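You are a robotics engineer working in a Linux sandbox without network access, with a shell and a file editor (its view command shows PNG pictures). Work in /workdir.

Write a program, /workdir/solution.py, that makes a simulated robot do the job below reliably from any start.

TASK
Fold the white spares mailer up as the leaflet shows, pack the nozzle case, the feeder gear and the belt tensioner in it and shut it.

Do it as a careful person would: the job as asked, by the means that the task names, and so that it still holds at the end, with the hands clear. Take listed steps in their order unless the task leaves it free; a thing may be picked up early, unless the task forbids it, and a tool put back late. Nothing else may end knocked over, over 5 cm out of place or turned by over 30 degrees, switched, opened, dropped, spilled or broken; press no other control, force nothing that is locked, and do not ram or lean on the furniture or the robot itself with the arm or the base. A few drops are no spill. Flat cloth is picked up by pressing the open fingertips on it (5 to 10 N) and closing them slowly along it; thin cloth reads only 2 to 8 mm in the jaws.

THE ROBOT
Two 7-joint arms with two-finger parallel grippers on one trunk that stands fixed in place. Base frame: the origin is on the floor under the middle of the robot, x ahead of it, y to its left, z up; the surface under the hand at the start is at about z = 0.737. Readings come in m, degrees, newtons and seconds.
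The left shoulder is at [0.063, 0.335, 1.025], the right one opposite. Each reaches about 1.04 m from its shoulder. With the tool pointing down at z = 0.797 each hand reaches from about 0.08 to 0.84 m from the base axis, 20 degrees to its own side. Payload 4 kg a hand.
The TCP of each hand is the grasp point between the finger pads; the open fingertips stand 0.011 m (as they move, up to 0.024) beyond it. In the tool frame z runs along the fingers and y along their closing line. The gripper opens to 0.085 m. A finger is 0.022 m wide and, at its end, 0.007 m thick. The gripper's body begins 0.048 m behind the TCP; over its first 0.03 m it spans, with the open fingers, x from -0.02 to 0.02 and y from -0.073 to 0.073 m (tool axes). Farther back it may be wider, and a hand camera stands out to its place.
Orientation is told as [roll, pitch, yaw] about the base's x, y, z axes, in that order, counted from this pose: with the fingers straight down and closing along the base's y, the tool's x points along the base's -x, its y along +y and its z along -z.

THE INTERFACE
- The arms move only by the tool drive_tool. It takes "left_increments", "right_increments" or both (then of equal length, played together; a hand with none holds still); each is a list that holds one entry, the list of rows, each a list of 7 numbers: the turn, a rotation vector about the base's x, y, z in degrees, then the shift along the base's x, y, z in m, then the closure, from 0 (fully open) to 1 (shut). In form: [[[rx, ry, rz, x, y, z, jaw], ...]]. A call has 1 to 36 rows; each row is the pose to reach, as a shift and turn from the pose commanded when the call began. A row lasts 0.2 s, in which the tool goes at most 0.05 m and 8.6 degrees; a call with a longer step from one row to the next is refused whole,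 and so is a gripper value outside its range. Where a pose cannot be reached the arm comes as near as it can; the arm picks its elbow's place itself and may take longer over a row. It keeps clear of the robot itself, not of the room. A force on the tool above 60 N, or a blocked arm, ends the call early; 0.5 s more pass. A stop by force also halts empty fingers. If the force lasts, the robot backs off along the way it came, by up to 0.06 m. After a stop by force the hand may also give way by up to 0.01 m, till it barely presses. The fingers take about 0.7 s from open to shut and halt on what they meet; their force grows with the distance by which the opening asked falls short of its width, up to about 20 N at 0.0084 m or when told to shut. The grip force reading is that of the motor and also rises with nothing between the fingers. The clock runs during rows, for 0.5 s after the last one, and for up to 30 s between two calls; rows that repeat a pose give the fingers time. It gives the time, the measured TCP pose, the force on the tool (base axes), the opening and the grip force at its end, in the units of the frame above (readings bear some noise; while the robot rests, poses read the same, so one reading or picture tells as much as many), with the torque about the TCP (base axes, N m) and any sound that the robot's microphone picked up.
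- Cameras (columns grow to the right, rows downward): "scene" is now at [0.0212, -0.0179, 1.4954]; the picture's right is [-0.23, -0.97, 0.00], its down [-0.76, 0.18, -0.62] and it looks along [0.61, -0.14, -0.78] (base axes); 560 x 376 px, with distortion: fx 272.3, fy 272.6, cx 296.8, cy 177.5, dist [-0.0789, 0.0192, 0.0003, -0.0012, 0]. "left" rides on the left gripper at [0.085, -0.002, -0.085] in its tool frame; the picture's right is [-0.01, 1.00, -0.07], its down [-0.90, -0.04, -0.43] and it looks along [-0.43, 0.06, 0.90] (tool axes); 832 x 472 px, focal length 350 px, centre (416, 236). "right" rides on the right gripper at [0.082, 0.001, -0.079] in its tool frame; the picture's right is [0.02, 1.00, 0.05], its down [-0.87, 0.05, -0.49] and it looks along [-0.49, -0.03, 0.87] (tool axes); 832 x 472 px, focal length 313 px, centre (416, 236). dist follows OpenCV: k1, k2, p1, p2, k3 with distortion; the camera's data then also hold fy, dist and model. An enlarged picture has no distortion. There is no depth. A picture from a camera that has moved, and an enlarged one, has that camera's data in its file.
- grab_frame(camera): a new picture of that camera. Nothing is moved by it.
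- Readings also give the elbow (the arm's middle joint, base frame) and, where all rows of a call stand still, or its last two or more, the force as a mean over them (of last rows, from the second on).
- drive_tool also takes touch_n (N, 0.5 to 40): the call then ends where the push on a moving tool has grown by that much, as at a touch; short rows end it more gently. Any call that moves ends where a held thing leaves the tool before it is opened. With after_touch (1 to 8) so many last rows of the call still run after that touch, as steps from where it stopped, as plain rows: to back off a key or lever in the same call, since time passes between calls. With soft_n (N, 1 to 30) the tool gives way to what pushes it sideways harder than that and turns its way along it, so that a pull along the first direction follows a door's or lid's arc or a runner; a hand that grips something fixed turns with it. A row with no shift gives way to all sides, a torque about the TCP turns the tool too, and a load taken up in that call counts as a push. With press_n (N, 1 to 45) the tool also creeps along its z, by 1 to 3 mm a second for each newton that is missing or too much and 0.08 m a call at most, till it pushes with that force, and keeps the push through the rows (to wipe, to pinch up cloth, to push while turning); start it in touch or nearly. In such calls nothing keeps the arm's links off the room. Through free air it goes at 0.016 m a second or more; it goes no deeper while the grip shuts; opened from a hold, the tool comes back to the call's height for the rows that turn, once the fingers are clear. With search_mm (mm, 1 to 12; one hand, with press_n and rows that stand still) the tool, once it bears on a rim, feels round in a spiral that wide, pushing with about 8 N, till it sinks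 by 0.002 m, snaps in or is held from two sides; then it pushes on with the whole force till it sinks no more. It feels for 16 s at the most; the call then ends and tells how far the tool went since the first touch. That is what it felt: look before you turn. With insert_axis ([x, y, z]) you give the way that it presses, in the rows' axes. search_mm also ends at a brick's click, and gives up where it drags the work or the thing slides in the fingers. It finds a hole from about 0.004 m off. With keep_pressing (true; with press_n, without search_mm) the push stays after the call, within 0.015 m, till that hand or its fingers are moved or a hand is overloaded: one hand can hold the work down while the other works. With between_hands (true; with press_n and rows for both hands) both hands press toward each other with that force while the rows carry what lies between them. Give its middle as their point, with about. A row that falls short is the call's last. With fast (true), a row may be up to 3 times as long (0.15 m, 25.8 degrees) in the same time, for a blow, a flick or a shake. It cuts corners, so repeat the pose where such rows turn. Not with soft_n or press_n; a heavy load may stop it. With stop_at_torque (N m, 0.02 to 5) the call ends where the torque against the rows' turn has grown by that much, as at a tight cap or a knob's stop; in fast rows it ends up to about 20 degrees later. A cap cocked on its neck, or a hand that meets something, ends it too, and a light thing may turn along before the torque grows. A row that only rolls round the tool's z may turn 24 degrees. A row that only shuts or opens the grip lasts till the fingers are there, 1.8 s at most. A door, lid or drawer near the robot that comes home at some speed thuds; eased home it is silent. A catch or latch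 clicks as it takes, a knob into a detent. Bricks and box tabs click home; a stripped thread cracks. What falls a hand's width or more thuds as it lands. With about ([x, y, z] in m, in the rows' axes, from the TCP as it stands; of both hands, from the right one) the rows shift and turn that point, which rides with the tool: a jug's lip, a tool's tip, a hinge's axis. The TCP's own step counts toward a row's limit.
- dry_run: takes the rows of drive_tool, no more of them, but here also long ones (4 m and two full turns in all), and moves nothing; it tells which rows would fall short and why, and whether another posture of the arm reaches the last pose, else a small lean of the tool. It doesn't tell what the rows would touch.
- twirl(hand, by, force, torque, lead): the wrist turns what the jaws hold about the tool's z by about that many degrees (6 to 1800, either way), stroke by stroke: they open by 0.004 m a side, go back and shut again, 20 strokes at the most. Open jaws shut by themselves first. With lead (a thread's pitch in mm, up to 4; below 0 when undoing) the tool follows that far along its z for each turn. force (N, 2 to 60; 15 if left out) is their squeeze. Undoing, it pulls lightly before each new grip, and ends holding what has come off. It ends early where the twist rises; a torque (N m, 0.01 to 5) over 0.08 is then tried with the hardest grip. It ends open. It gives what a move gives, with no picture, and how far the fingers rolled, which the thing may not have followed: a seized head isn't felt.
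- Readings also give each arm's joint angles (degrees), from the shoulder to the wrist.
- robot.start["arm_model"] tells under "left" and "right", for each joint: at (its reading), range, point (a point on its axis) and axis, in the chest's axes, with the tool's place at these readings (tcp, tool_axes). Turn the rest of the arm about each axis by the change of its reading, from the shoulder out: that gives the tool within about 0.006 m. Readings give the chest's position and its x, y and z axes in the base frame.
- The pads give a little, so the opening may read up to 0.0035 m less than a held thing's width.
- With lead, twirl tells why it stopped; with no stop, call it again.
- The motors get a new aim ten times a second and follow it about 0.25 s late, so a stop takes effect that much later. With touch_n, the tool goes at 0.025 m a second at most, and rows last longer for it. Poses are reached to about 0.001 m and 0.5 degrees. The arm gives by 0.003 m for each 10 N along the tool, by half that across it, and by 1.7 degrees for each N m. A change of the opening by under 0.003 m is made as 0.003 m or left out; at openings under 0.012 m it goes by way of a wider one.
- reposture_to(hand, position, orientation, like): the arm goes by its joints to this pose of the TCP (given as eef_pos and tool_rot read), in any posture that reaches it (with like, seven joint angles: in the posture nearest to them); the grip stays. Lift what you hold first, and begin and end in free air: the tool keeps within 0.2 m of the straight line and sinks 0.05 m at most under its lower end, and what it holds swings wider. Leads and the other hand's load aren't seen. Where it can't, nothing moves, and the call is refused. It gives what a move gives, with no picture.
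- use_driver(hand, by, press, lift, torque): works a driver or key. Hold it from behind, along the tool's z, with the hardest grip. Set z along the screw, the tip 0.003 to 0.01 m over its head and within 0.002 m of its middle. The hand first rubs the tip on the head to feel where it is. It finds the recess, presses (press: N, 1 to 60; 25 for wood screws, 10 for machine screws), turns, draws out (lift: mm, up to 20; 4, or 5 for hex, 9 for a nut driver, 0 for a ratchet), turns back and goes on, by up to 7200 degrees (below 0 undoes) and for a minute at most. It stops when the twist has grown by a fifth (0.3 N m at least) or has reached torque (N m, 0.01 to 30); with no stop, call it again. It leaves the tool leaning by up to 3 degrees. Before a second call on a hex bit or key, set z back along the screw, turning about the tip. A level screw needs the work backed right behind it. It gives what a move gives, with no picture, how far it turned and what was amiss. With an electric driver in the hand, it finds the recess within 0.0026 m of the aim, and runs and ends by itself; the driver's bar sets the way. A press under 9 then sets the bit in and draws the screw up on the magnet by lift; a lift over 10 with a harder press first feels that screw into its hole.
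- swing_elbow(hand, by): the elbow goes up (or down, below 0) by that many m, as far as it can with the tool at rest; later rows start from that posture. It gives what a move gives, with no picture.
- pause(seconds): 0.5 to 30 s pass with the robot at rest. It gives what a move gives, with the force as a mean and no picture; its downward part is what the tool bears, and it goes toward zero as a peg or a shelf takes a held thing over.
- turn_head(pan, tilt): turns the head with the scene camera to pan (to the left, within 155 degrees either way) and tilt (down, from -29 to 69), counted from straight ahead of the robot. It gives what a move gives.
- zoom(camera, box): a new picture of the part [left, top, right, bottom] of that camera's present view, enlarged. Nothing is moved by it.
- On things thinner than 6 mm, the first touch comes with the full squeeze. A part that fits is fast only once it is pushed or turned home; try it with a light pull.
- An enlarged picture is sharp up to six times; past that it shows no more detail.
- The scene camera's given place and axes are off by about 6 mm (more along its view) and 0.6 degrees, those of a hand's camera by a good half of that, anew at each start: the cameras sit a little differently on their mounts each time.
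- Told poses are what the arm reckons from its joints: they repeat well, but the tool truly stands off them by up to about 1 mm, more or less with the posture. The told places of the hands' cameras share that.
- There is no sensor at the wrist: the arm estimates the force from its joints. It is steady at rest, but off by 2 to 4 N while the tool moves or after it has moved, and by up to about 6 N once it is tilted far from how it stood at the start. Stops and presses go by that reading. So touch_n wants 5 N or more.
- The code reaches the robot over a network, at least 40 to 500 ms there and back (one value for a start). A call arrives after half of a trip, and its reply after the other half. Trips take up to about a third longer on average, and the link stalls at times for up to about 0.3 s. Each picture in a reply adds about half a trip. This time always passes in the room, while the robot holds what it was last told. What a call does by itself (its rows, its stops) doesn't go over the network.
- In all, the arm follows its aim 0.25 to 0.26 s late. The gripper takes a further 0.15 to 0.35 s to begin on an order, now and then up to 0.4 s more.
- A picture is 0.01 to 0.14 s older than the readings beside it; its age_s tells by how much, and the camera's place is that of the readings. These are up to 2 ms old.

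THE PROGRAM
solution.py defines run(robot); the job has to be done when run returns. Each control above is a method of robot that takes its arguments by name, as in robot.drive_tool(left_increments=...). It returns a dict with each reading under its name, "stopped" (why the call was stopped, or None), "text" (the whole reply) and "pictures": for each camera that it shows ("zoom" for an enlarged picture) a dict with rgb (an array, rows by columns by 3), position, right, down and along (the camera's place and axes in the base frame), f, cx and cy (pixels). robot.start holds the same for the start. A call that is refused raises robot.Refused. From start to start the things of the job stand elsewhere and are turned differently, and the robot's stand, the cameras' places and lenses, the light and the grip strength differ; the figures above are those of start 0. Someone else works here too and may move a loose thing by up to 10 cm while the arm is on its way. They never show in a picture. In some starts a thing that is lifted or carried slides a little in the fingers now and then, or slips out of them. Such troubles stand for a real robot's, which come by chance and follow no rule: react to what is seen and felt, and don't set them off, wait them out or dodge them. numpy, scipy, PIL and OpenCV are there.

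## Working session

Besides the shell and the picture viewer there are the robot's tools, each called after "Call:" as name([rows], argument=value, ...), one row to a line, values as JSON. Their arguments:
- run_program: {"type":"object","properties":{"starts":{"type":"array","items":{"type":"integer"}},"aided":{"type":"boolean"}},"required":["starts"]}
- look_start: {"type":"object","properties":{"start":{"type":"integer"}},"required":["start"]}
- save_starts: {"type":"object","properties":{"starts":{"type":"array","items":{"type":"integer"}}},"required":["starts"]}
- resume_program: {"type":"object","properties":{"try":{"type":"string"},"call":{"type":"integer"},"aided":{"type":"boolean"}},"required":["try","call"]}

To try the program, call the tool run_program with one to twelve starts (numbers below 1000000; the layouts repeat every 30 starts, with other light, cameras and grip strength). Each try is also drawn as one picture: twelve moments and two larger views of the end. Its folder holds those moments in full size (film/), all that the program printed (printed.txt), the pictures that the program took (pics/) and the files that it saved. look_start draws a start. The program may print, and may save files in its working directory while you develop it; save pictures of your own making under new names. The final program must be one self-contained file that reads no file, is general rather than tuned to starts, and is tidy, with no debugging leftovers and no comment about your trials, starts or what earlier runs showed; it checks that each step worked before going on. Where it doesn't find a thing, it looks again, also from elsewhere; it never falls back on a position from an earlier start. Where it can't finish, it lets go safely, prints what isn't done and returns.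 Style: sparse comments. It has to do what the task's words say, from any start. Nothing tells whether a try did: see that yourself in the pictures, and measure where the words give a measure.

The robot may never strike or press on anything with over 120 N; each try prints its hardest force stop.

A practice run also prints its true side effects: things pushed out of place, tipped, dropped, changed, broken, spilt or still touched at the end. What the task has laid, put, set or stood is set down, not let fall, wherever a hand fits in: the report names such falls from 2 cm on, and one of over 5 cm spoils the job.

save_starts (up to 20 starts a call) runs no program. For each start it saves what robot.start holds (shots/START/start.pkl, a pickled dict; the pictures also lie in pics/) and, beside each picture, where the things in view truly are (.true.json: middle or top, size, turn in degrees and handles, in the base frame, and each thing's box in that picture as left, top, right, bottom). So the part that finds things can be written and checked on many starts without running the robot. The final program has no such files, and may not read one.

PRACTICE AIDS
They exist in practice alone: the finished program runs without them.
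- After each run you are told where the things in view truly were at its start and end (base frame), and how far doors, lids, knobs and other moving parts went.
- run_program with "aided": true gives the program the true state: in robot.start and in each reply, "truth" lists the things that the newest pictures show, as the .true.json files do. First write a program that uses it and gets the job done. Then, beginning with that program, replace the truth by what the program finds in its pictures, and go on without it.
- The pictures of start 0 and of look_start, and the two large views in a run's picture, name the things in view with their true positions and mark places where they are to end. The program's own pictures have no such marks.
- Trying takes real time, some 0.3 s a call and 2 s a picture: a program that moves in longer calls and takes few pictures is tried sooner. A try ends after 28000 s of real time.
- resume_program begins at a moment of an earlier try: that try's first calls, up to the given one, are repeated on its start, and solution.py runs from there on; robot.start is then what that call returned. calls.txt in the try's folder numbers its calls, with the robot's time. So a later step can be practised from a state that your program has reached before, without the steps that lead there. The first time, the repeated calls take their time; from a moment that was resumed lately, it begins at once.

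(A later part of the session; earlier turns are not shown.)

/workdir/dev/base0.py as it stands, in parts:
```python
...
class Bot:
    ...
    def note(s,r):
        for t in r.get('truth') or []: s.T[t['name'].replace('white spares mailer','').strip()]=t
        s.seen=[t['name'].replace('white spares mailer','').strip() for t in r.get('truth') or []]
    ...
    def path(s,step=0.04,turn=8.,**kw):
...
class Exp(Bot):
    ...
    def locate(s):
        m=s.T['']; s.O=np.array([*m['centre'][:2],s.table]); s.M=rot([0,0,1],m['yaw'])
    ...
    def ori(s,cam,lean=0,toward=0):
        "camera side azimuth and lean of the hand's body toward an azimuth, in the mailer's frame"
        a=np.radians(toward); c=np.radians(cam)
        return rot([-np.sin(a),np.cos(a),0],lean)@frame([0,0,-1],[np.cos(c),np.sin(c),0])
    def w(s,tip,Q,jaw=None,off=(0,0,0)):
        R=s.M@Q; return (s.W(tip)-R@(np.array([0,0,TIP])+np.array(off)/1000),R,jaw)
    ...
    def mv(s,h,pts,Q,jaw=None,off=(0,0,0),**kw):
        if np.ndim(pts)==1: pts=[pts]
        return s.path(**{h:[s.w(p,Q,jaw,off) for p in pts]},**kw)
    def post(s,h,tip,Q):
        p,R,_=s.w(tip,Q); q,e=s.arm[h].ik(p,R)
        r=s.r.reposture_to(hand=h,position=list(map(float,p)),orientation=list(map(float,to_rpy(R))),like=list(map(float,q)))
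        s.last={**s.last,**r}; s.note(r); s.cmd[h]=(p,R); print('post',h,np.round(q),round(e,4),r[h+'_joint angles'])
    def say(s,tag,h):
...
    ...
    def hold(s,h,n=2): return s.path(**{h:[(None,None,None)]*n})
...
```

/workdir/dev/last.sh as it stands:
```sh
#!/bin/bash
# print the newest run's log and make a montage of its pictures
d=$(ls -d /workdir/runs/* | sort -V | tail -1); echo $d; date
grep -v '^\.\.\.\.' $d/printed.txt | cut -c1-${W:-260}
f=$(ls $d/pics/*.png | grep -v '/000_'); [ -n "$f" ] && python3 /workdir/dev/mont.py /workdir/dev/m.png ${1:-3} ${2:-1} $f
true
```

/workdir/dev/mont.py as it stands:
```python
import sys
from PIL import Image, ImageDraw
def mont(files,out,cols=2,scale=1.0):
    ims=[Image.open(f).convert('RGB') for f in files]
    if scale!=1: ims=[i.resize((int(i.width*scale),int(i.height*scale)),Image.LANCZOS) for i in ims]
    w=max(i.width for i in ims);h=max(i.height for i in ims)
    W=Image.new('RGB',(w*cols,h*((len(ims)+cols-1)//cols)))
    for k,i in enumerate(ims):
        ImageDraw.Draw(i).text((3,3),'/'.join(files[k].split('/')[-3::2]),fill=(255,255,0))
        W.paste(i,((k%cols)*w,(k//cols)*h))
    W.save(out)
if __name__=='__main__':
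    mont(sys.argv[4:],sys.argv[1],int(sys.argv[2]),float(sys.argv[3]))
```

View /workdir/dev/m.png

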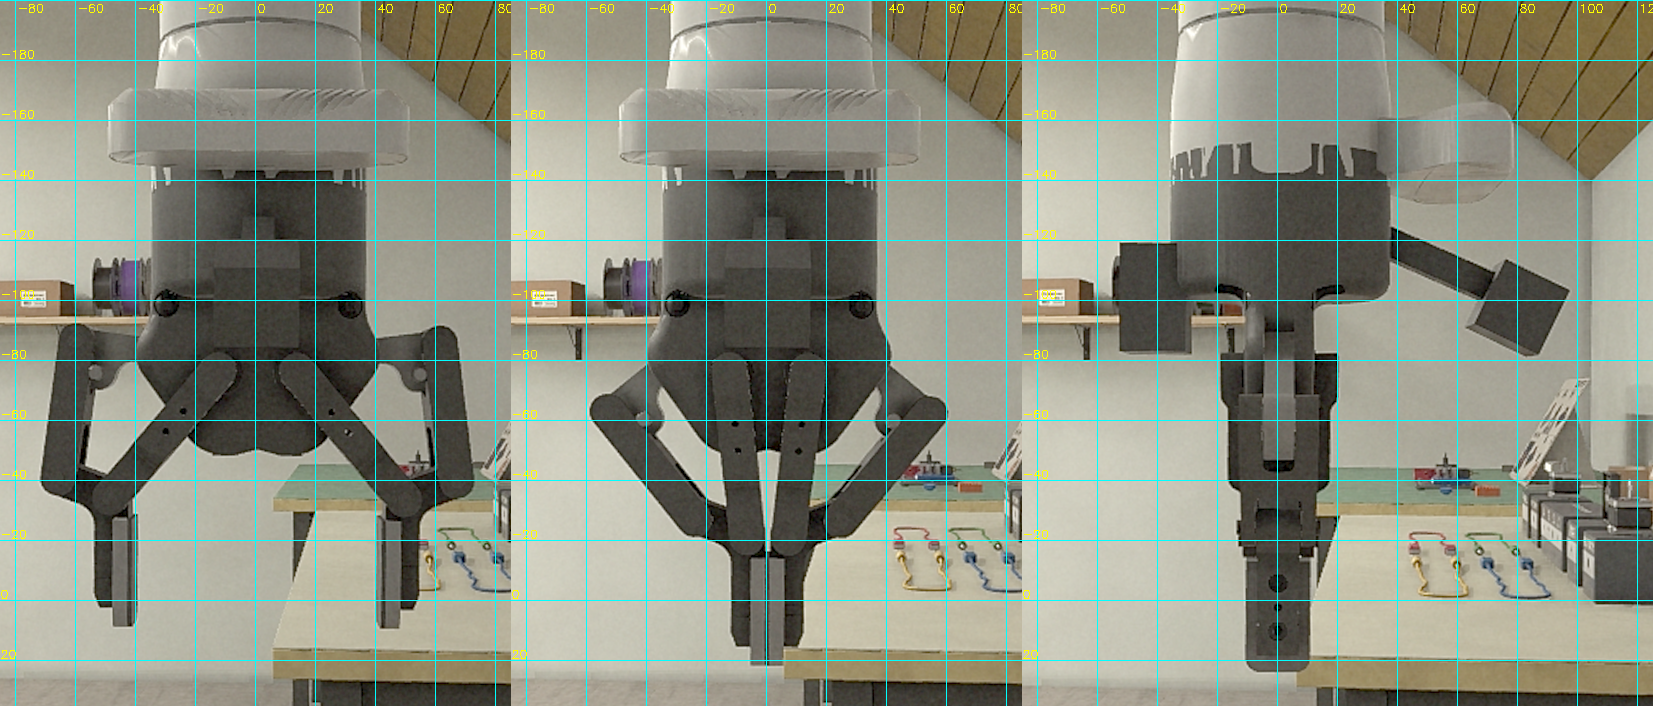

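```bash
cd /workdir
cat > dev/e10.py <<'E'
def run(robot):
    b=Exp(robot,0.7463)
    QL=b.ori(90,30,90); QR=b.ori(135,0,-90)
    b.post('right',[150,-100,100],QR);b.post('left',[30,25,100],QL); 
    b.mv('left',[[30,25,14],[30,25,-6]],QL,0.,off=(0,0,-13),step=0.01); b.hold('left'); b.say('hold','left')
    Q=b.ori(180,50,-90)
    b.mv('right',[[50,-150,30],[50,-140,-25],[50,-120,-25]],Q,1.)
    b.note(robot.grab_frame(camera='right'))
    def P(a,r=55): t=np.radians(a); return [50,-51.5-r*np.cos(t)-5*np.sin(t),1.5+r*np.sin(t)-4*np.cos(t)]
    b.mv('right',[[50,-118,5],P(30)],Q,step=0.005)
    a0=30
    def W(x): return b.w(P(x),b.ori(180,np.interp(x,[90,180],[50,25]),-90))
    for a in (90,105,120,135,150,160,170,178):
        b.locate()
        b.path(right=[W(x) for x in np.linspace(a0,a,12)[1:]]+[W(a)]*3); b.say('to %d'%a,'right')
        a0=max(a-90,20)
        b.path(right=[W(x) for x in np.linspace(a,a0,12)[1:]]+[W(a0)]*3); b.say('  back %d'%a0,'right')
    b.hold('right',30); b.say(' 6s','right')
    r=robot.pause(seconds=30); b.note(r); b.say('36s','right')
    print('.'*1800)
E
cat dev/base0.py dev/e10.py > solution.py
```

```text
(no output)
```

Call:
run_program(starts=[25], aided=true)

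```text
start 25: the program ran to its end; ended at 130 s after 25 calls; force stops 0; side effects: spares is still touched; picture: runs/015_start25/film.png
truly, at the start (base frame, m): white spares mailer middle [0.526, 0.091, 0.748], turned -91.0 degrees; nozzle case middle [0.496, -0.236, 0.755], turned 129.0 degrees; white spares mailer inside top [0.53, 0.091, 0.749], turned -91.0 degrees; feeder gear middle [0.718, -0.269, 0.754], turned 144.0 degrees; belt tensioner middle [0.628, 0.45, 0.755], turned 125.0 degrees; white spares mailer right inner wall middle [0.522, -0.112, 0.748], turned to -0.0 degrees (shut 90.0, open 0.0); white spares mailer right wall top middle [0.522, -0.075, 0.748], turned to -0.0 degrees (shut 90.0, open 0.0); white spares mailer left wall top middle [0.53, 0.257, 0.748], turned to -0.0 degrees (shut 90.0, open 0.0); white spares mailer left outer wall middle [0.529, 0.219, 0.748], turned to -0.0 degrees (shut 90.0, open 0.0); white spares mailer left inner wall middle [0.53, 0.294, 0.748], turned to -0.0 degrees (shut 90.0, open 0.0); white spares mailer right outer wall middle [0.523, -0.037, 0.748], turned to -0.0 degrees (shut 90.0, open 0.0); white spares mailer left front ear middle [0.444, 0.205, 0.748], turned to -0.0 degrees (shut 90.0, open 0.0); white spares mailer left back ear middle [0.613, 0.202, 0.748], turned to 0.0 degrees (shut 90.0, open 0.0); white spares mailer right front ear middle [0.439, -0.02, 0.748], turned to -0.0 degrees (shut 90.0, open 0.0); white spares mailer right back ear middle [0.608, -0.024, 0.748], turned to 0.0 degrees (shut 90.0, open 0.0); white spares mailer front wall middle [0.44, 0.093, 0.748], turned to -0.0 degrees (shut 90.0, open 0.0)
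truly, at the end (base frame, m): white spares mailer middle [0.53, 0.09, 0.748], turned -91.0 degrees; nozzle case middle [0.496, -0.236, 0.755], turned 129.0 degrees; white spares mailer inside top [0.534, 0.09, 0.749], turned -91.0 degrees; feeder gear middle [0.718, -0.269, 0.754], turned 144.0 degrees; belt tensioner middle [0.628, 0.45, 0.755], turned 125.0 degrees; white spares mailer back wall middle [0.616, 0.088, 0.748], turned to 0.0 degrees (shut 90.0, open 0.0); white spares mailer front wall middle [0.481, 0.091, 0.782], turned to 93.0 degrees (shut 90.0, open 0.0); white spares mailer right front ear middle [0.464, -0.017, 0.782], turned to -39.9 degrees (shut 90.0, open 0.0); white spares mailer right back ear middle [0.613, -0.024, 0.748], turned to 0.1 degrees (shut 90.0, open 0.0); white spares mailer right outer wall middle [0.528, -0.038, 0.748], turned to 0.1 degrees (shut 90.0, open 0.0); white spares mailer right wall top middle [0.528, -0.076, 0.748], turned to -0.0 degrees (shut 90.0, open 0.0); white spares mailer lid middle [0.701, 0.087, 0.748], turned to -0.0 degrees (shut 90.0, open 0.0); white spares mailer left back ear middle [0.617, 0.201, 0.748], turned to 0.0 degrees (shut 90.0, open 0.0); white spares mailer right lid wing middle [0.698, -0.02, 0.748], turned to 0.0 degrees (shut 90.0, open 0.0); white spares mailer left outer wall middle [0.532, 0.218, 0.748], turned to 0.0 degrees (shut 90.0, open 0.0); white spares mailer left front ear middle [0.468, 0.198, 0.782], turned to -39.9 degrees (shut 90.0, open 0.0)
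truly, parts that move: white spares mailer right inner wall turns from 90 (shut) to 0 (open) degrees: -0 at the start, -0 to -0 on the way, -0 at the end; white spares mailer right wall top turns from 90 (shut) to 0 (open) degrees: -0 at the start, -0 to -0 on the way, -0 at the end; white spares mailer left wall top turns from 90 (shut) to 0 (open) degrees: -0 at the start, -0 to -0 on the way, -0 at the end; white spares mailer left outer wall turns from 90 (shut) to 0 (open) degrees: -0 at the start, -0 to 0.7 on the way, 0 at the end; white spares mailer left inner wall turns from 90 (shut) to 0 (open) degrees: -0 at the start, -0 to -0 on the way, -0 at the end; white spares mailer right outer wall turns from 90 (shut) to 0 (open) degrees: -0 at the start, -0 to 0.7 on the way, 0.1 at the end; white spares mailer left front ear turns from 90 (shut) to 0 (open) degrees: -0 at the start, -78.5 to -0 on the way, -39.9 at the end; white spares mailer left back ear turns from 90 (shut) to 0 (open) degrees: 0 at the start, 0 to 0 on the way, 0 at the end
 [  5.  -10.3  10.8] | 0,0,2 y-91 t0 fw=149 lfe=-33 rfe=-33
  back 70 t=77 r [ 50.6 -74.9  52.4] F [-0.1 -0.3 -0.7] | 0,0,2 y-91 t0 fw=83 lfe=-16 rfe=-16
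to 170 t=81 r [49.9 -0.3 21.8] F [ 3.9 -6.6  9.3] | 0,0,2 y-91 t0 fw=160 lfe=-71 rfe=-71
  back 80 t=84 r [ 50.2 -66.1  55.4] F [ 1.6  0.1 -1.7] | 0,0,2 y-91 t0 fw=89 lfe=-34 rfe=-34
to 178 t=88 r [49.5  0.3 19.7] F [  7.2 -10.8  20.2] | 0,0,2 y-91 t0 fw=162 lfe=-78 rfe=-78
  back 88 t=92 r [ 50.1 -58.3  56.3] F [-0.2  0.3 -2.7] | 0,0,2 y-91 t0 fw=93 lfe=-40 rfe=-40
 6s t=99 r [ 50.1 -58.3  56.4] F [-0.2  0.4 -2.6] | 0,0,2 y-91 t0 fw=93 lfe=-40 rfe=-40
36s t=99 r [ 50.1 -58.3  56.4] F [-0.2  0.4 -2.6] | 0,0,2 y-91 t0 fw=93 lfe=-40 rfe=-40
........................................................................................................................................................................................................................................................................................................................................................................................................................................................................................................................................................................................................................................................................................................................................................................................................................................................................................................................................................................................................................................................................................................................................................................................................................................................................................................................................................................................................................................................................................................................................................................................................................................................................................................................................................................................................................................................................
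```

```bash
cd /workdir && dev/last.sh 2 0.8
```

```text
/workdir/runs/015_start25
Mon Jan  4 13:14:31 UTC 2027
post right [ 36.  31.  -1. 100.   0.  49.   7.] 0.0 [35.2, 31.2, -2.2, 99.6, 1.5, 49.5, 6.2]
post left [ 22.  71.  -3.  23.  -9. 113. -24.] 0.0 [21.6, 71.6, -5.0, 22.9, -7.2, 113.3, -24.3]
hold t=22 l [30.2 18.6 -3.8] F [-4.1 -8.3 24.6] | 0,0,2 y-91 t0 
to 90 t=35 r [ 49.4 -57.8  56.4] F [ 0.4 -3.2 -3.7] | 0,0,3 y-91 t1 bw=1 fw=87 low=1 row=1
  back 20 t=39 r [  50.1 -105.1   16.3] F [ 0.9 -0.2 -1.2] | 0,0,2 y-91 t0 fw=44 low=1 row=1
to 105 t=43 r [ 49.8 -43.2  56.1] F [ 0.1 -4.4 -1.4] | 0,0,2 y-91 t0 fw=103 low=1 row=1
  back 20 t=46 r [  49.9 -105.6   16.9] F [ 2.7  1.5 -0.1] | 0,0,2 y-91 t0 fw=53 low=1 row=1
to 120 t=50 r [ 50.  -29.1  52. ] F [ 0.  -2.4  0.7] | 0,0,2 y-91 t0 fw=117 low=1 row=1
  back 30 t=54 r [  50.2 -102.1   25.9] F [ 1.  -0.5 -0.4] | 0,0,2 y-91 t0 fw=61 low=1 row=1
to 135 t=58 r [ 50.2 -16.8  44.1] F [ 0.4 -2.7 -0.4] | 0,0,2 y-91 t0 fw=132
  back 45 t=62 r [ 50.3 -93.9  37.5] F [ 1.4  0.3 -1.2] | 0,0,2 y-91 t0 fw=70
to 150 t=65 r [49.7 -9.1 35.5] F [ 1.8 -6.6  3.7] | 0,0,2 y-91 t0 fw=143 lfe=-16 rfe=-16
  back 60 t=69 r [ 50.3 -83.5  47.1] F [-0.   2.8 -1.1] | 0,0,2 y-91 t0 fw=77 lfe=-3 rfe=-3
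to 160 t=73 r [49.8 -5.3 30.4] F [  5.  -10.3  10.8] | 0,0,2 y-91 t0 fw=149 lfe=-33 rfe=-33
  back 70 t=77 r [ 50.6 -74.9  52.4] F [-0.1 -0.3 -0.7] | 0,0,2 y-91 t0 fw=83 lfe=-16 rfe=-16
to 170 t=81 r [49.9 -0.3 21.8] F [ 3.9 -6.6  9.3] | 0,0,2 y-91 t0 fw=160 lfe=-71 rfe=-71
  back 80 t=84 r [ 50.2 -66.1  55.4] F [ 1.6  0.1 -1.7] | 0,0,2 y-91 t0 fw=89 lfe=-34 rfe=-34
to 178 t=88 r [49.5  0.3 19.7] F [  7.2 -10.8  20.2] | 0,0,2 y-91 t0 fw=162 lfe=-78 rfe=-78
  back 88 t=92 r [ 50.1 -58.3  56.3] F [-0.2  0.3 -2.7] | 0,0,2 y-91 t0 fw=93 lfe=-40 rfe=-40
 6s t=99 r [ 50.1 -58.3  56.4] F [-0.2  0.4 -2.6] | 0,0,2 y-91 t0 fw=93 lfe=-40 rfe=-40
36s t=99 r [ 50.1 -58.3  56.4] F [-0.2  0.4 -2.6] | 0,0,2 y-91 t0 fw=93 lfe=-40 rfe=-40
```

```bash
cd /workdir
cat runs/015_start25/calls.txt | head -14
cat > dev/e11.py <<'E'
def run(robot):
    print([k for k in robot.start])
    b=Exp(robot,0.7463)
    def P(a,r=55): t=np.radians(a); return [50,-51.5-r*np.cos(t)-5*np.sin(t),1.5+r*np.sin(t)-4*np.cos(t)]
    def W(x): return b.w(P(x),b.ori(180,np.interp(x,[90,180],[50,25]),-90))
    b.say('start','right')
    a0=20
    for a,dw in ((105,0),(105,0),(105,0),(105,5),(105,30),(105,30),(135,0),(135,30),(135,30)):
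        b.path(right=[W(x) for x in np.linspace(a0,a,12)[1:]])
        if dw: r=robot.pause(seconds=dw); b.last={**b.last,**r}; b.note(r)
        b.say('to %d dwell %d'%(a,dw),'right')
        a0=max(a-90,20)
        b.path(right=[W(x) for x in np.linspace(a,a0,12)[1:]]); b.say('  back %d'%a0,'right')
    for k in range(2):
        r=robot.pause(seconds=30); b.last={**b.last,**r}; b.note(r); b.say('wait','right')
    for a in (70,80,85,90,95,100,110,120):
        b.path(right=[W(a)]*4); b.say('load','right')
    print('.'*1800)
E
cat dev/base0.py dev/e11.py > solution.py
```

```text
1 7.8 s reposture_to
2 17.3 s reposture_to
3 20.9 s drive_tool
4 22.2 s drive_tool
5 27.1 s drive_tool
6 27.5 s grab_frame
7 31.3 s drive_tool
8 35.1 s drive_tool
9 38.9 s drive_tool
10 42.7 s drive_tool
11 46.5 s drive_tool
12 50.2 s drive_tool
13 54.0 s drive_tool
14 57.8 s drive_tool
```

Call:
resume_program(try="015_start25", call=9, aided=true)

```text
start 25: the program ran to its end; ended at 303 s after 33 calls; force stops 0; side effects: spares is still touched; spares front is still touched; picture: runs/016_start25/film.png
truly, at the start (base frame, m): white spares mailer middle [0.526, 0.091, 0.748], turned -91.0 degrees; nozzle case middle [0.496, -0.236, 0.755], turned 129.0 degrees; white spares mailer inside top [0.53, 0.091, 0.749], turned -91.0 degrees; feeder gear middle [0.718, -0.269, 0.754], turned 144.0 degrees; belt tensioner middle [0.628, 0.45, 0.755], turned 125.0 degrees; white spares mailer right inner wall middle [0.522, -0.112, 0.748], turned to -0.0 degrees (shut 90.0, open 0.0); white spares mailer right wall top middle [0.522, -0.075, 0.748], turned to -0.0 degrees (shut 90.0, open 0.0); white spares mailer left wall top middle [0.53, 0.257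, 0.748], turned to -0.0 degrees (shut 90.0, open 0.0); white spares mailer left outer wall middle [0.529, 0.219, 0.748], turned to -0.0 degrees (shut 90.0, open 0.0); white spares mailer left inner wall middle [0.53, 0.294, 0.748], turned to -0.0 degrees (shut 90.0, open 0.0); white spares mailer right outer wall middle [0.523, -0.037, 0.748], turned to -0.0 degrees (shut 90.0, open 0.0); white spares mailer left front ear middle [0.444, 0.205, 0.748], turned to -0.0 degrees (shut 90.0, open 0.0); white spares mailer left back ear middle [0.613, 0.202, 0.748], turned to 0.0 degrees (shut 90.0, open 0.0); white spares mailer right front ear middle [0.439, -0.02, 0.748], turned to -0.0 degrees (shut 90.0, open 0.0); white spares mailer right back ear middle [0.608, -0.024, 0.748], turned to 0.0 degrees (shut 90.0, open 0.0); white spares mailer front wall middle [0.44, 0.093, 0.748], turned to -0.0 degrees (shut 90.0, open 0.0)
truly, at the end (base frame, m): white spares mailer middle [0.53, 0.089, 0.748], turned -91.0 degrees; white spares mailer inside top [0.534, 0.089, 0.749], turned -91.0 degrees; feeder gear middle [0.718, -0.269, 0.754], turned 144.0 degrees; belt tensioner middle [0.628, 0.45, 0.755], turned 125.0 degrees; white spares mailer front wall middle [0.494, 0.09, 0.778], turned to 117.1 degrees (shut 90.0, open 0.0); white spares mailer back wall middle [0.616, 0.088, 0.748], turned to 0.0 degrees (shut 90.0, open 0.0); white spares mailer right front ear middle [0.492, -0.023, 0.777], turned to 0.0 degrees (shut 90.0, open 0.0); white spares mailer right back ear middle [0.613, -0.025, 0.748], turned to 0.1 degrees (shut 90.0, open 0.0); white spares mailer right outer wall middle [0.528, -0.039, 0.748], turned to 0.2 degrees (shut 90.0, open 0.0);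 white spares mailer right wall top middle [0.527, -0.077, 0.748], turned to -0.0 degrees (shut 90.0, open 0.0); white spares mailer lid middle [0.701, 0.087, 0.748], turned to -0.0 degrees (shut 90.0, open 0.0); white spares mailer left back ear middle [0.617, 0.201, 0.748], turned to 0.0 degrees (shut 90.0, open 0.0); white spares mailer left front ear middle [0.496, 0.203, 0.777], turned to 0.0 degrees (shut 90.0, open 0.0); white spares mailer right lid wing middle [0.698, -0.021, 0.748], turned to 0.0 degrees (shut 90.0, open 0.0); white spares mailer left outer wall middle [0.532, 0.217, 0.748], turned to 0.2 degrees (shut 90.0, open 0.0); white spares mailer right inner wall middle [0.527, -0.113, 0.748], turned to -0.0 degrees (shut 90.0, open 0.0)
truly, parts that move: white spares mailer right inner wall turns from 90 (shut) to 0 (open) degrees: -0 at the start, -0 to -0 on the way, -0 at the end; white spares mailer right wall top turns from 90 (shut) to 0 (open) degrees: -0 at the start, -0 to -0 on the way, -0 at the end; white spares mailer left wall top turns from 90 (shut) to 0 (open) degrees: -0 at the start, -0 to -0 on the way, -0 at the end; white spares mailer left outer wall turns from 90 (shut) to 0 (open) degrees: -0 at the start, -0 to 0.7 on the way, 0.2 at the end; white spares mailer left inner wall turns from 90 (shut) to 0 (open) degrees: -0 at the start, -0 to -0 on the way, -0 at the end; white spares mailer right outer wall turns from 90 (shut) to 0 (open) degrees: -0 at the start, -0 to 0.7 on the way, 0.2 at the end; white spares mailer left front ear turns from 90 (shut) to 0 (open) degrees: -0 at the start, -0 to -0 on the way, 0 at the end; white spares mailer left back ear turns from 90 (shut) to 0 (open) degrees: 0 at the start,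 0 to 0 on the way, 0 at the end
.1 -1.8] | 1,0,2 y-91 t0 fw=78
wait t=288 r [ 50.1 -94.1  38. ] F [ 0.3  0.  -1.9] | 1,0,2 y-91 t0 fw=78
load t=290 r [ 50.3 -75.3  52. ] F [-0.6  0.7 -1. ] | 1,0,2 y-91 t0 fw=78
load t=292 r [ 50.2 -65.9  55.5] F [-0.3  0.5 -1.5] | 1,0,2 y-91 t0 fw=81
load t=294 r [ 50.2 -61.3  56. ] F [ 0.1  0.1 -0.9] | 1,0,2 y-91 t0 fw=85
load t=296 r [ 50.2 -56.7  57.2] F [ 1.   0.3 -1. ] | 1,0,2 y-91 t0 fw=90
load t=297 r [ 49.9 -52.   57.3] F [ 1.4 -0.5 -0.5] | 1,0,2 y-91 t0 fw=94
load t=299 r [ 49.2 -47.3  57. ] F [ 1.2 -1.3 -1.4] | 1,0,2 y-91 t0 fw=98
load t=301 r [ 50.2 -38.2  55.1] F [ 0.6 -0.4 -1.7] | 1,0,2 y-91 t0 fw=108
load t=303 r [ 50.1 -29.   51.5] F [ 0.5 -1.8 -3.4] | 1,0,2 y-91 t0 fw=117
....................................................................................................................................................................................................................................................................................................................................................................................................................................................................................................................................................................................................................................................................................................................................................................................................................................................................................................................................................................................................................................................................................................................................................................................................................................................................................................................................................................................................................................................................................................................................................................................................................................................................................................................................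....................................................................................................................................
```

```bash
cd /workdir && dev/last.sh 2 0.8
```

```text
/workdir/runs/016_start25
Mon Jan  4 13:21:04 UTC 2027
['stopped', 'text', 'time_s', 'left_eef_pos', 'left_tool_rot', 'left_contact_force', 'left_mean force', 'left_moment', 'left_width', 'left_grasp_force', 'left_joint angles', 'left_elbow', 'right_eef_pos', 'right_tool_rot', 'right_contact_force', 'right_mean fo
start t=39 r [  50.1 -105.1   16.5] F [ 0.9 -0.2 -1.2] | 0,0,2 y-91 t0 fw=44 low=1 row=1
to 105 dwell 0 t=42 r [ 49.9 -42.6  56.5] F [ 0.6 -3.9 -0.2] | 0,0,2 y-91 t0 fw=103 low=1 row=1
  back 20 t=45 r [  49.8 -105.4   16.7] F [ 0.9  0.8 -1.3] | 0,0,2 y-91 t0 fw=51 low=1 row=1
to 105 dwell 0 t=48 r [ 50.  -42.9  56.3] F [-1.2 -3.2  0.4] | 0,0,2 y-91 t0 fw=103 low=1 row=1
  back 20 t=52 r [  49.7 -105.    16.5] F [0.5 0.9 0.5] | 0,0,2 y-91 t0 fw=54 low=1 row=1
to 105 dwell 0 t=55 r [ 50.  -43.1  56.3] F [ 0.8 -2.4 -2.3] | 0,0,2 y-91 t0 fw=103 low=1 row=1
  back 20 t=58 r [  49.7 -105.5   17. ] F [ 0.8  0.8 -1.5] | 0,0,2 y-91 t0 fw=56 low=1 row=1
to 105 dwell 5 t=67 r [ 50.1 -42.9  55.5] F [ 1.7 -3.  -2.6] | 0,0,2 y-91 t0 fw=103 low=1 row=1
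  back 20 t=70 r [  50.  -104.9   17.2] F [ 0.2  1.5 -0.3] | 0,0,2 y-91 t0 fw=60 low=1 row=1
to 105 dwell 30 t=105 r [ 50.3 -42.6  56. ] F [ 2.2 -2.9  0.5] | 0,0,2 y-91 t0 fw=103 low=1 row=1
  back 20 t=108 r [  50.3 -105.    16.7] F [-0.5  0.8 -2.1] | 0,0,2 y-91 t0 fw=60 low=1 row=1
to 105 dwell 30 t=142 r [ 49.9 -42.6  56. ] F [ 3.2 -1.3  0.2] | 0,0,2 y-91 t0 fw=103 low=1 row=1
  back 20 t=145 r [  49.5 -105.1   16.3] F [ 0.8  1.  -2. ] | 0,0,2 y-91 t0 fw=60 low=1 row=1
to 135 dwell 0 t=148 r [ 49.6 -16.6  44.7] F [ 1.  -2.6  1. ] | 0,0,2 y-91 t0 fw=131
  back 45 t=152 r [ 49.9 -94.   37.8] F [ 0.2  1.2 -0.6] | 0,0,2 y-91 t0 fw=68
to 135 dwell 30 t=186 r [ 49.7 -16.6  43.8] F [ 0.1 -2.2  0.9] | 0,0,2 y-91 t0 fw=131
  back 45 t=189 r [ 50.5 -94.2  37.3] F [-0.1  1.3 -1.4] | 0,0,2 y-91 t0 fw=78
to 135 dwell 30 t=223 r [ 50.2 -16.6  43.9] F [ 0.7 -2.2 -0.7] | 0,0,2 y-91 t0 fw=131
  back 45 t=226 r [ 49.9 -93.9  37.7] F [ 0.  0. -2.] | 0,0,2 y-91 t0 fw=78
wait t=257 r [ 50.1 -94.1  38. ] F [ 0.3 -0.1 -1.8] | 1,0,2 y-91 t0 fw=78
wait t=288 r [ 50.1 -94.1  38. ] F [ 0.3  0.  -1.9] | 1,0,2 y-91 t0 fw=78
load t=290 r [ 50.3 -75.3  52. ] F [-0.6  0.7 -1. ] | 1,0,2 y-91 t0 fw=78
load t=292 r [ 50.2 -65.9  55.5] F [-0.3  0.5 -1.5] | 1,0,2 y-91 t0 fw=81
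load t=294 r [ 50.2 -61.3  56. ] F [ 0.1  0.1 -0.9] | 1,0,2 y-91 t0 fw=85
load t=296 r [ 50.2 -56.7  57.2] F [ 1.   0.3 -1. ] | 1,0,2 y-91 t0 fw=90
load t=297 r [ 49.9 -52.   57.3] F [ 1.4 -0.5 -0.5] | 1,0,2 y-91 t0 fw=94
load t=299 r [ 49.2 -47.3  57. ] F [ 1.2 -1.3 -1.4] | 1,0,2 y-91 t0 fw=98
load t=301 r [ 50.2 -38.2  55.1] F [ 0.6 -0.4 -1.7] | 1,0,2 y-91 t0 fw=108
load t=303 r [ 50.1 -29.   51.5] F [ 0.5 -1.8 -3.4] | 1,0,2 y-91 t0 fw=117ls: cannot access '/workdir/runs/016_start25/pics/*.png': No such file or directory
```

```bash
cd /workdir && ls dev runs && cat dev/base0.py
```

```text
dev:
base0.py
e1.py
e10.py
e11.py
e2.py
e3.py
e4.py
e5.py
e6.py
e7.py
e8.py
e9.py
last.sh
m.png
m2.png
mont.py
scenes0.png
scenes1.png
scenes2.png
vis.py

runs:
003_start1
004_start25
005_start25
006_start25
007_start25
008_start25
009_start25
010_start25
011_start25
012_start25
013_start25
014_start25
015_start25
016_start25
import json
import numpy as np
from scipy.spatial.transform import Rotation as Rot, Slerp
np.set_printoptions(suppress=True,linewidth=200)
R0=np.diag([-1.,1.,-1.])
def rpy(r): return Rot.from_euler('xyz',r,degrees=True).as_matrix()@R0
def to_rpy(R): return Rot.from_matrix(R@R0).as_euler('xyz',degrees=True)
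def unit(v): v=np.array(v,float); return v/np.linalg.norm(v)
def rot(axis,deg): return Rot.from_rotvec(unit(axis)*np.radians(deg)).as_matrix()
def frame(z,x):
    z=unit(z); x=np.array(x,float); x=unit(x-z*(x@z)); return np.column_stack([x,np.cross(z,x),z])
class Bot:
    def __init__(s,robot):
        s.r=robot; s.last=robot.start; s.T={}
        s.cmd={}; s.jaw={}
        for h in('left','right'):
            s.sync(h); s.jaw[h]=float(np.clip(1-s.last[h+'_width']/0.085,0,1))
            if s.jaw[h]>0.97: s.jaw[h]=1.
        s.note(robot.start)
    def note(s,r):
        for t in r.get('truth') or []: s.T[t['name'].replace('white spares mailer','').strip()]=t
        s.seen=[t['name'].replace('white spares mailer','').strip() for t in r.get('truth') or []]
    def pose(s,h): return np.array(s.last[h+'_eef_pos']),rpy(s.last[h+'_tool_rot'])
    def sync(s,h): s.cmd[h]=s.pose(h)
    def angles(s):
        return ' '.join(''.join(w[0] for w in n.split())+'=%.0f'%s.T[n]['now'] for n in sorted(s.seen) if abs(s.T[n].get('now',0))>0.4)
    def path(s,step=0.04,turn=8.,**kw):
        ways={h:kw.pop(h) for h in('left','right') if h in kw}
        n=len(next(iter(ways.values())))
        cur={h:(*s.cmd[h],s.jaw[h]) for h in ways}
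        rows={h:[] for h in ways}
        for i in range(n):
            tg={}
            k=1
            for h in ways:
                w=list(ways[h][i])+[None]*2
                tg[h]=tuple(cur[h][j] if w[j] is None else w[j] for j in range(3))
                k=max(k,int(np.ceil(np.linalg.norm(tg[h][0]-cur[h][0])/step)),int(np.ceil(np.degrees(Rot.from_matrix(tg[h][1]@cur[h][1].T).magnitude())/turn)))
            for h in ways:
                rv=Rot.from_matrix(tg[h][1]@cur[h][1].T).as_rotvec()
                for j in range(1,k+1):
                    rows[h].append((cur[h][0]+(np.array(tg[h][0])-cur[h][0])*j/k,Rot.from_rotvec(rv*j/k).as_matrix()@cur[h][1],cur[h][2]+(tg[h][2]-cur[h][2])*j/k))
                cur[h]=rows[h][-1]
        N=len(next(iter(rows.values())))
        for a in range(0,N,36):
            args={}
            for h in ways:
                p0,Q0=s.cmd[h]
                args[h+'_increments']=[[[*map(float,Rot.from_matrix(Q@Q0.T).as_rotvec(degrees=True)),*map(float,p-p0),float(np.clip(j,0,1))] for p,Q,j in rows[h][a:a+36]]]
            r=s.r.drive_tool(**args,**kw); s.last={**s.last,**r}; s.note(r)
            for h in ways:
                p,Q,j=rows[h][a:a+36][-1]; s.cmd[h]=(p,Q); s.jaw[h]=j
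                if r['stopped'] or 'press_n' in kw: s.sync(h)
            if r['stopped']:
                'as was asked' in r['stopped'] or print('  stopped:',r['stopped']); break
        return r
    def go(s,h,p=None,R=None,jaw=None,**kw): return s.path(**{h:[(None if p is None else np.array(p,float),R,jaw)]},**kw)
    def show(s,tag,h):
        l=s.last; print(tag,'t=%.1f'%l['time_s'],h[0],np.round(l[h+'_eef_pos'],4),'err',np.round((np.array(l[h+'_eef_pos'])-s.cmd[h][0])*1000,1),'F',l[h+'_contact_force'],s.angles())
    def zoom_at(s,cam,P,half):
        p=s.cams[cam] if cam=='scene' else s.r.grab_frame(camera=cam)['pictures'][cam]
        d=np.array(P)-p['position']; z=d@p['along']; u=p['cx']+p['f']*(d@p['right'])/z; v=p['cy']+p['f']*(d@p['down'])/z
        H,W=p['rgb'].shape[:2]; w=half*p['f']/z; hh=w*H/W
        r=s.r.zoom(camera=cam,box=[int(max(0,u-w)),int(max(0,v-hh)),int(min(W,u+w)),int(min(H,v+hh))]); s.note(r); return r
class Arm:
    def __init__(s,start,h):
        m=start['arm_model'][h]; C=np.array(start['chest axes']).T; o=np.array(start['chest position'])
        s.at=np.array(m['at']); s.lim=np.array(m['range']); s.pt=np.array(m['point'])@C.T+o
        s.ax=np.array([unit(a) for a in m['axis']])@C.T; s.tcp=C@m['tcp']+o; s.R=C@np.array(m['tool_axes']).T; s.h=h
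    def fk(s,q):
        R=np.eye(3); t=np.zeros(3); P=[];A=[]
        Q=Rot.from_rotvec(s.ax*np.radians(np.array(q)-s.at)[:,None]).as_matrix()
        for i in range(7):
            P.append(R@s.pt[i]+t); A.append(R@s.ax[i]); t=t+R@(s.pt[i]-Q[i]@s.pt[i]); R=R@Q[i]
        return R@s.tcp+t,R@s.R,np.array(P),np.array(A)
    def ik(s,p,R,q=None,it=60):
        rest=np.array([0,40,0,75,0,60,0.]); W=np.array([0,0.2,1,0.2,0.5,0.5,0.1])
        if q is None:
            az=np.degrees(np.arctan2(*(p-0.31*R[:,2]-s.pt[0])[1::-1])); q=rest.copy(); q[0]=az*s.ax[0][2]
            _,Q,_,A=s.fk(q); q[6]=np.degrees(np.arctan2(np.cross(Q[:,0],R[:,0])@A[6],Q[:,0]@R[:,0]))
        q=np.array(q,float)
        for k in range(it):
            t,Q,P,A=s.fk(q); e=np.r_[p-t,0.3*Rot.from_matrix(R@Q.T).as_rotvec()]
            J=np.vstack([np.cross(A,t-P).T,0.3*A.T]); Ji=J.T@np.linalg.inv(J@J.T+1e-4*np.eye(6))
            d=np.degrees(Ji@e)
            if k<it-8: d+=(np.eye(7)-Ji@J)@(0.3*W*(rest-q))
            q=q+d*min(1,15/np.abs(d).max()); q[6]=(q[6]+180)%360-180; q=np.clip(q,s.lim[:,0]-[0,0,0,0,0,0,5],s.lim[:,1]+[0,0,0,0,0,0,5])
        return q,np.linalg.norm(e)
TIP=0.024
class Exp(Bot):
    def __init__(s,robot,table=None):
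        super().__init__(robot); s.table=table
        if 'arm_model' in robot.start: s.arm={h:Arm(robot.start,h) for h in('left','right')}
        if '' not in s.T: s.note(robot.grab_frame(camera='scene'))
        s.locate()
    def locate(s):
        m=s.T['']; s.O=np.array([*m['centre'][:2],s.table]); s.M=rot([0,0,1],m['yaw'])
    def W(s,p): return s.O+s.M@(np.array(p,float)/1000)
    def L(s,p): return s.M.T@(np.array(p)-s.O)*1000
    def ori(s,cam,lean=0,toward=0):
        "camera side azimuth and lean of the hand's body toward an azimuth, in the mailer's frame"
        a=np.radians(toward); c=np.radians(cam)
        return rot([-np.sin(a),np.cos(a),0],lean)@frame([0,0,-1],[np.cos(c),np.sin(c),0])
    def w(s,tip,Q,jaw=None,off=(0,0,0)):
        R=s.M@Q; return (s.W(tip)-R@(np.array([0,0,TIP])+np.array(off)/1000),R,jaw)
    def tip(s,h):
        p,R=s.pose(h); return s.L(p+R[:,2]*TIP)
    def mv(s,h,pts,Q,jaw=None,off=(0,0,0),**kw):
        if np.ndim(pts)==1: pts=[pts]
        return s.path(**{h:[s.w(p,Q,jaw,off) for p in pts]},**kw)
    def post(s,h,tip,Q):
        p,R,_=s.w(tip,Q); q,e=s.arm[h].ik(p,R)
        r=s.r.reposture_to(hand=h,position=list(map(float,p)),orientation=list(map(float,to_rpy(R))),like=list(map(float,q)))
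        s.last={**s.last,**r}; s.note(r); s.cmd[h]=(p,R); print('post',h,np.round(q),round(e,4),r[h+'_joint angles'])
    def say(s,tag,h):
        l=s.last; m=s.T['']; extra=[x for x in l['text'].split('\n') if not x.startswith(('time_s','left_','right_','chest','head','left joints','right joints','stopped in'))]
        print(tag,'t=%.0f'%l['time_s'],h[0],np.round(s.tip(h),1),'F',np.round(s.M.T@l[h+'_contact_force'],1),'|','%d,%d,%d y%d t%d'%(*np.round(s.L(m['centre'])),m['yaw'],m['tilt']),s.angles(),*extra)
    def snap(s,half=0.25,z=50):
        if not hasattr(s,'cams'): s.cams=s.r.grab_frame(camera='scene')['pictures']
        s.zoom_at('scene',s.W([0,30,z]),half)
    def hold(s,h,n=2): return s.path(**{h:[(None,None,None)]*n})
def lift(b,h,hinge,out,r,angles,cam,lean=15,tag='',over=3.4):
    "raise an edge r from the hinge point with the open jaw's pad"
    o=np.array([np.cos(np.radians(out)),np.sin(np.radians(out)),0]); up=np.array([0,0,1.]); H=np.array([*hinge,0.])
    Q=b.ori(cam,lean,out); off=(0,np.sign(Q[:,1]@o)*42.5,-13)
    b.mv(h,[H+o*(r+8)+up*60,H+o*(r+8)+up*6],Q,0,off)
    b.mv(h,[H+o*(r+8)+up*.5,H+o*(r-over)+up*.5],Q,0,off,step=0.002); b.say(tag+' edge',h)
    a0=0
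    for a in angles:
        b.mv(h,[H+up*.5+(r-over)*(o*np.cos(t)+up*np.sin(t)) for t in np.radians(np.linspace(a0,a,int(np.radians(a-a0)*r/4)+2)[1:])],Q,0,off); b.say(tag+' arc %d'%a,h); a0=a
    return Q,off
```

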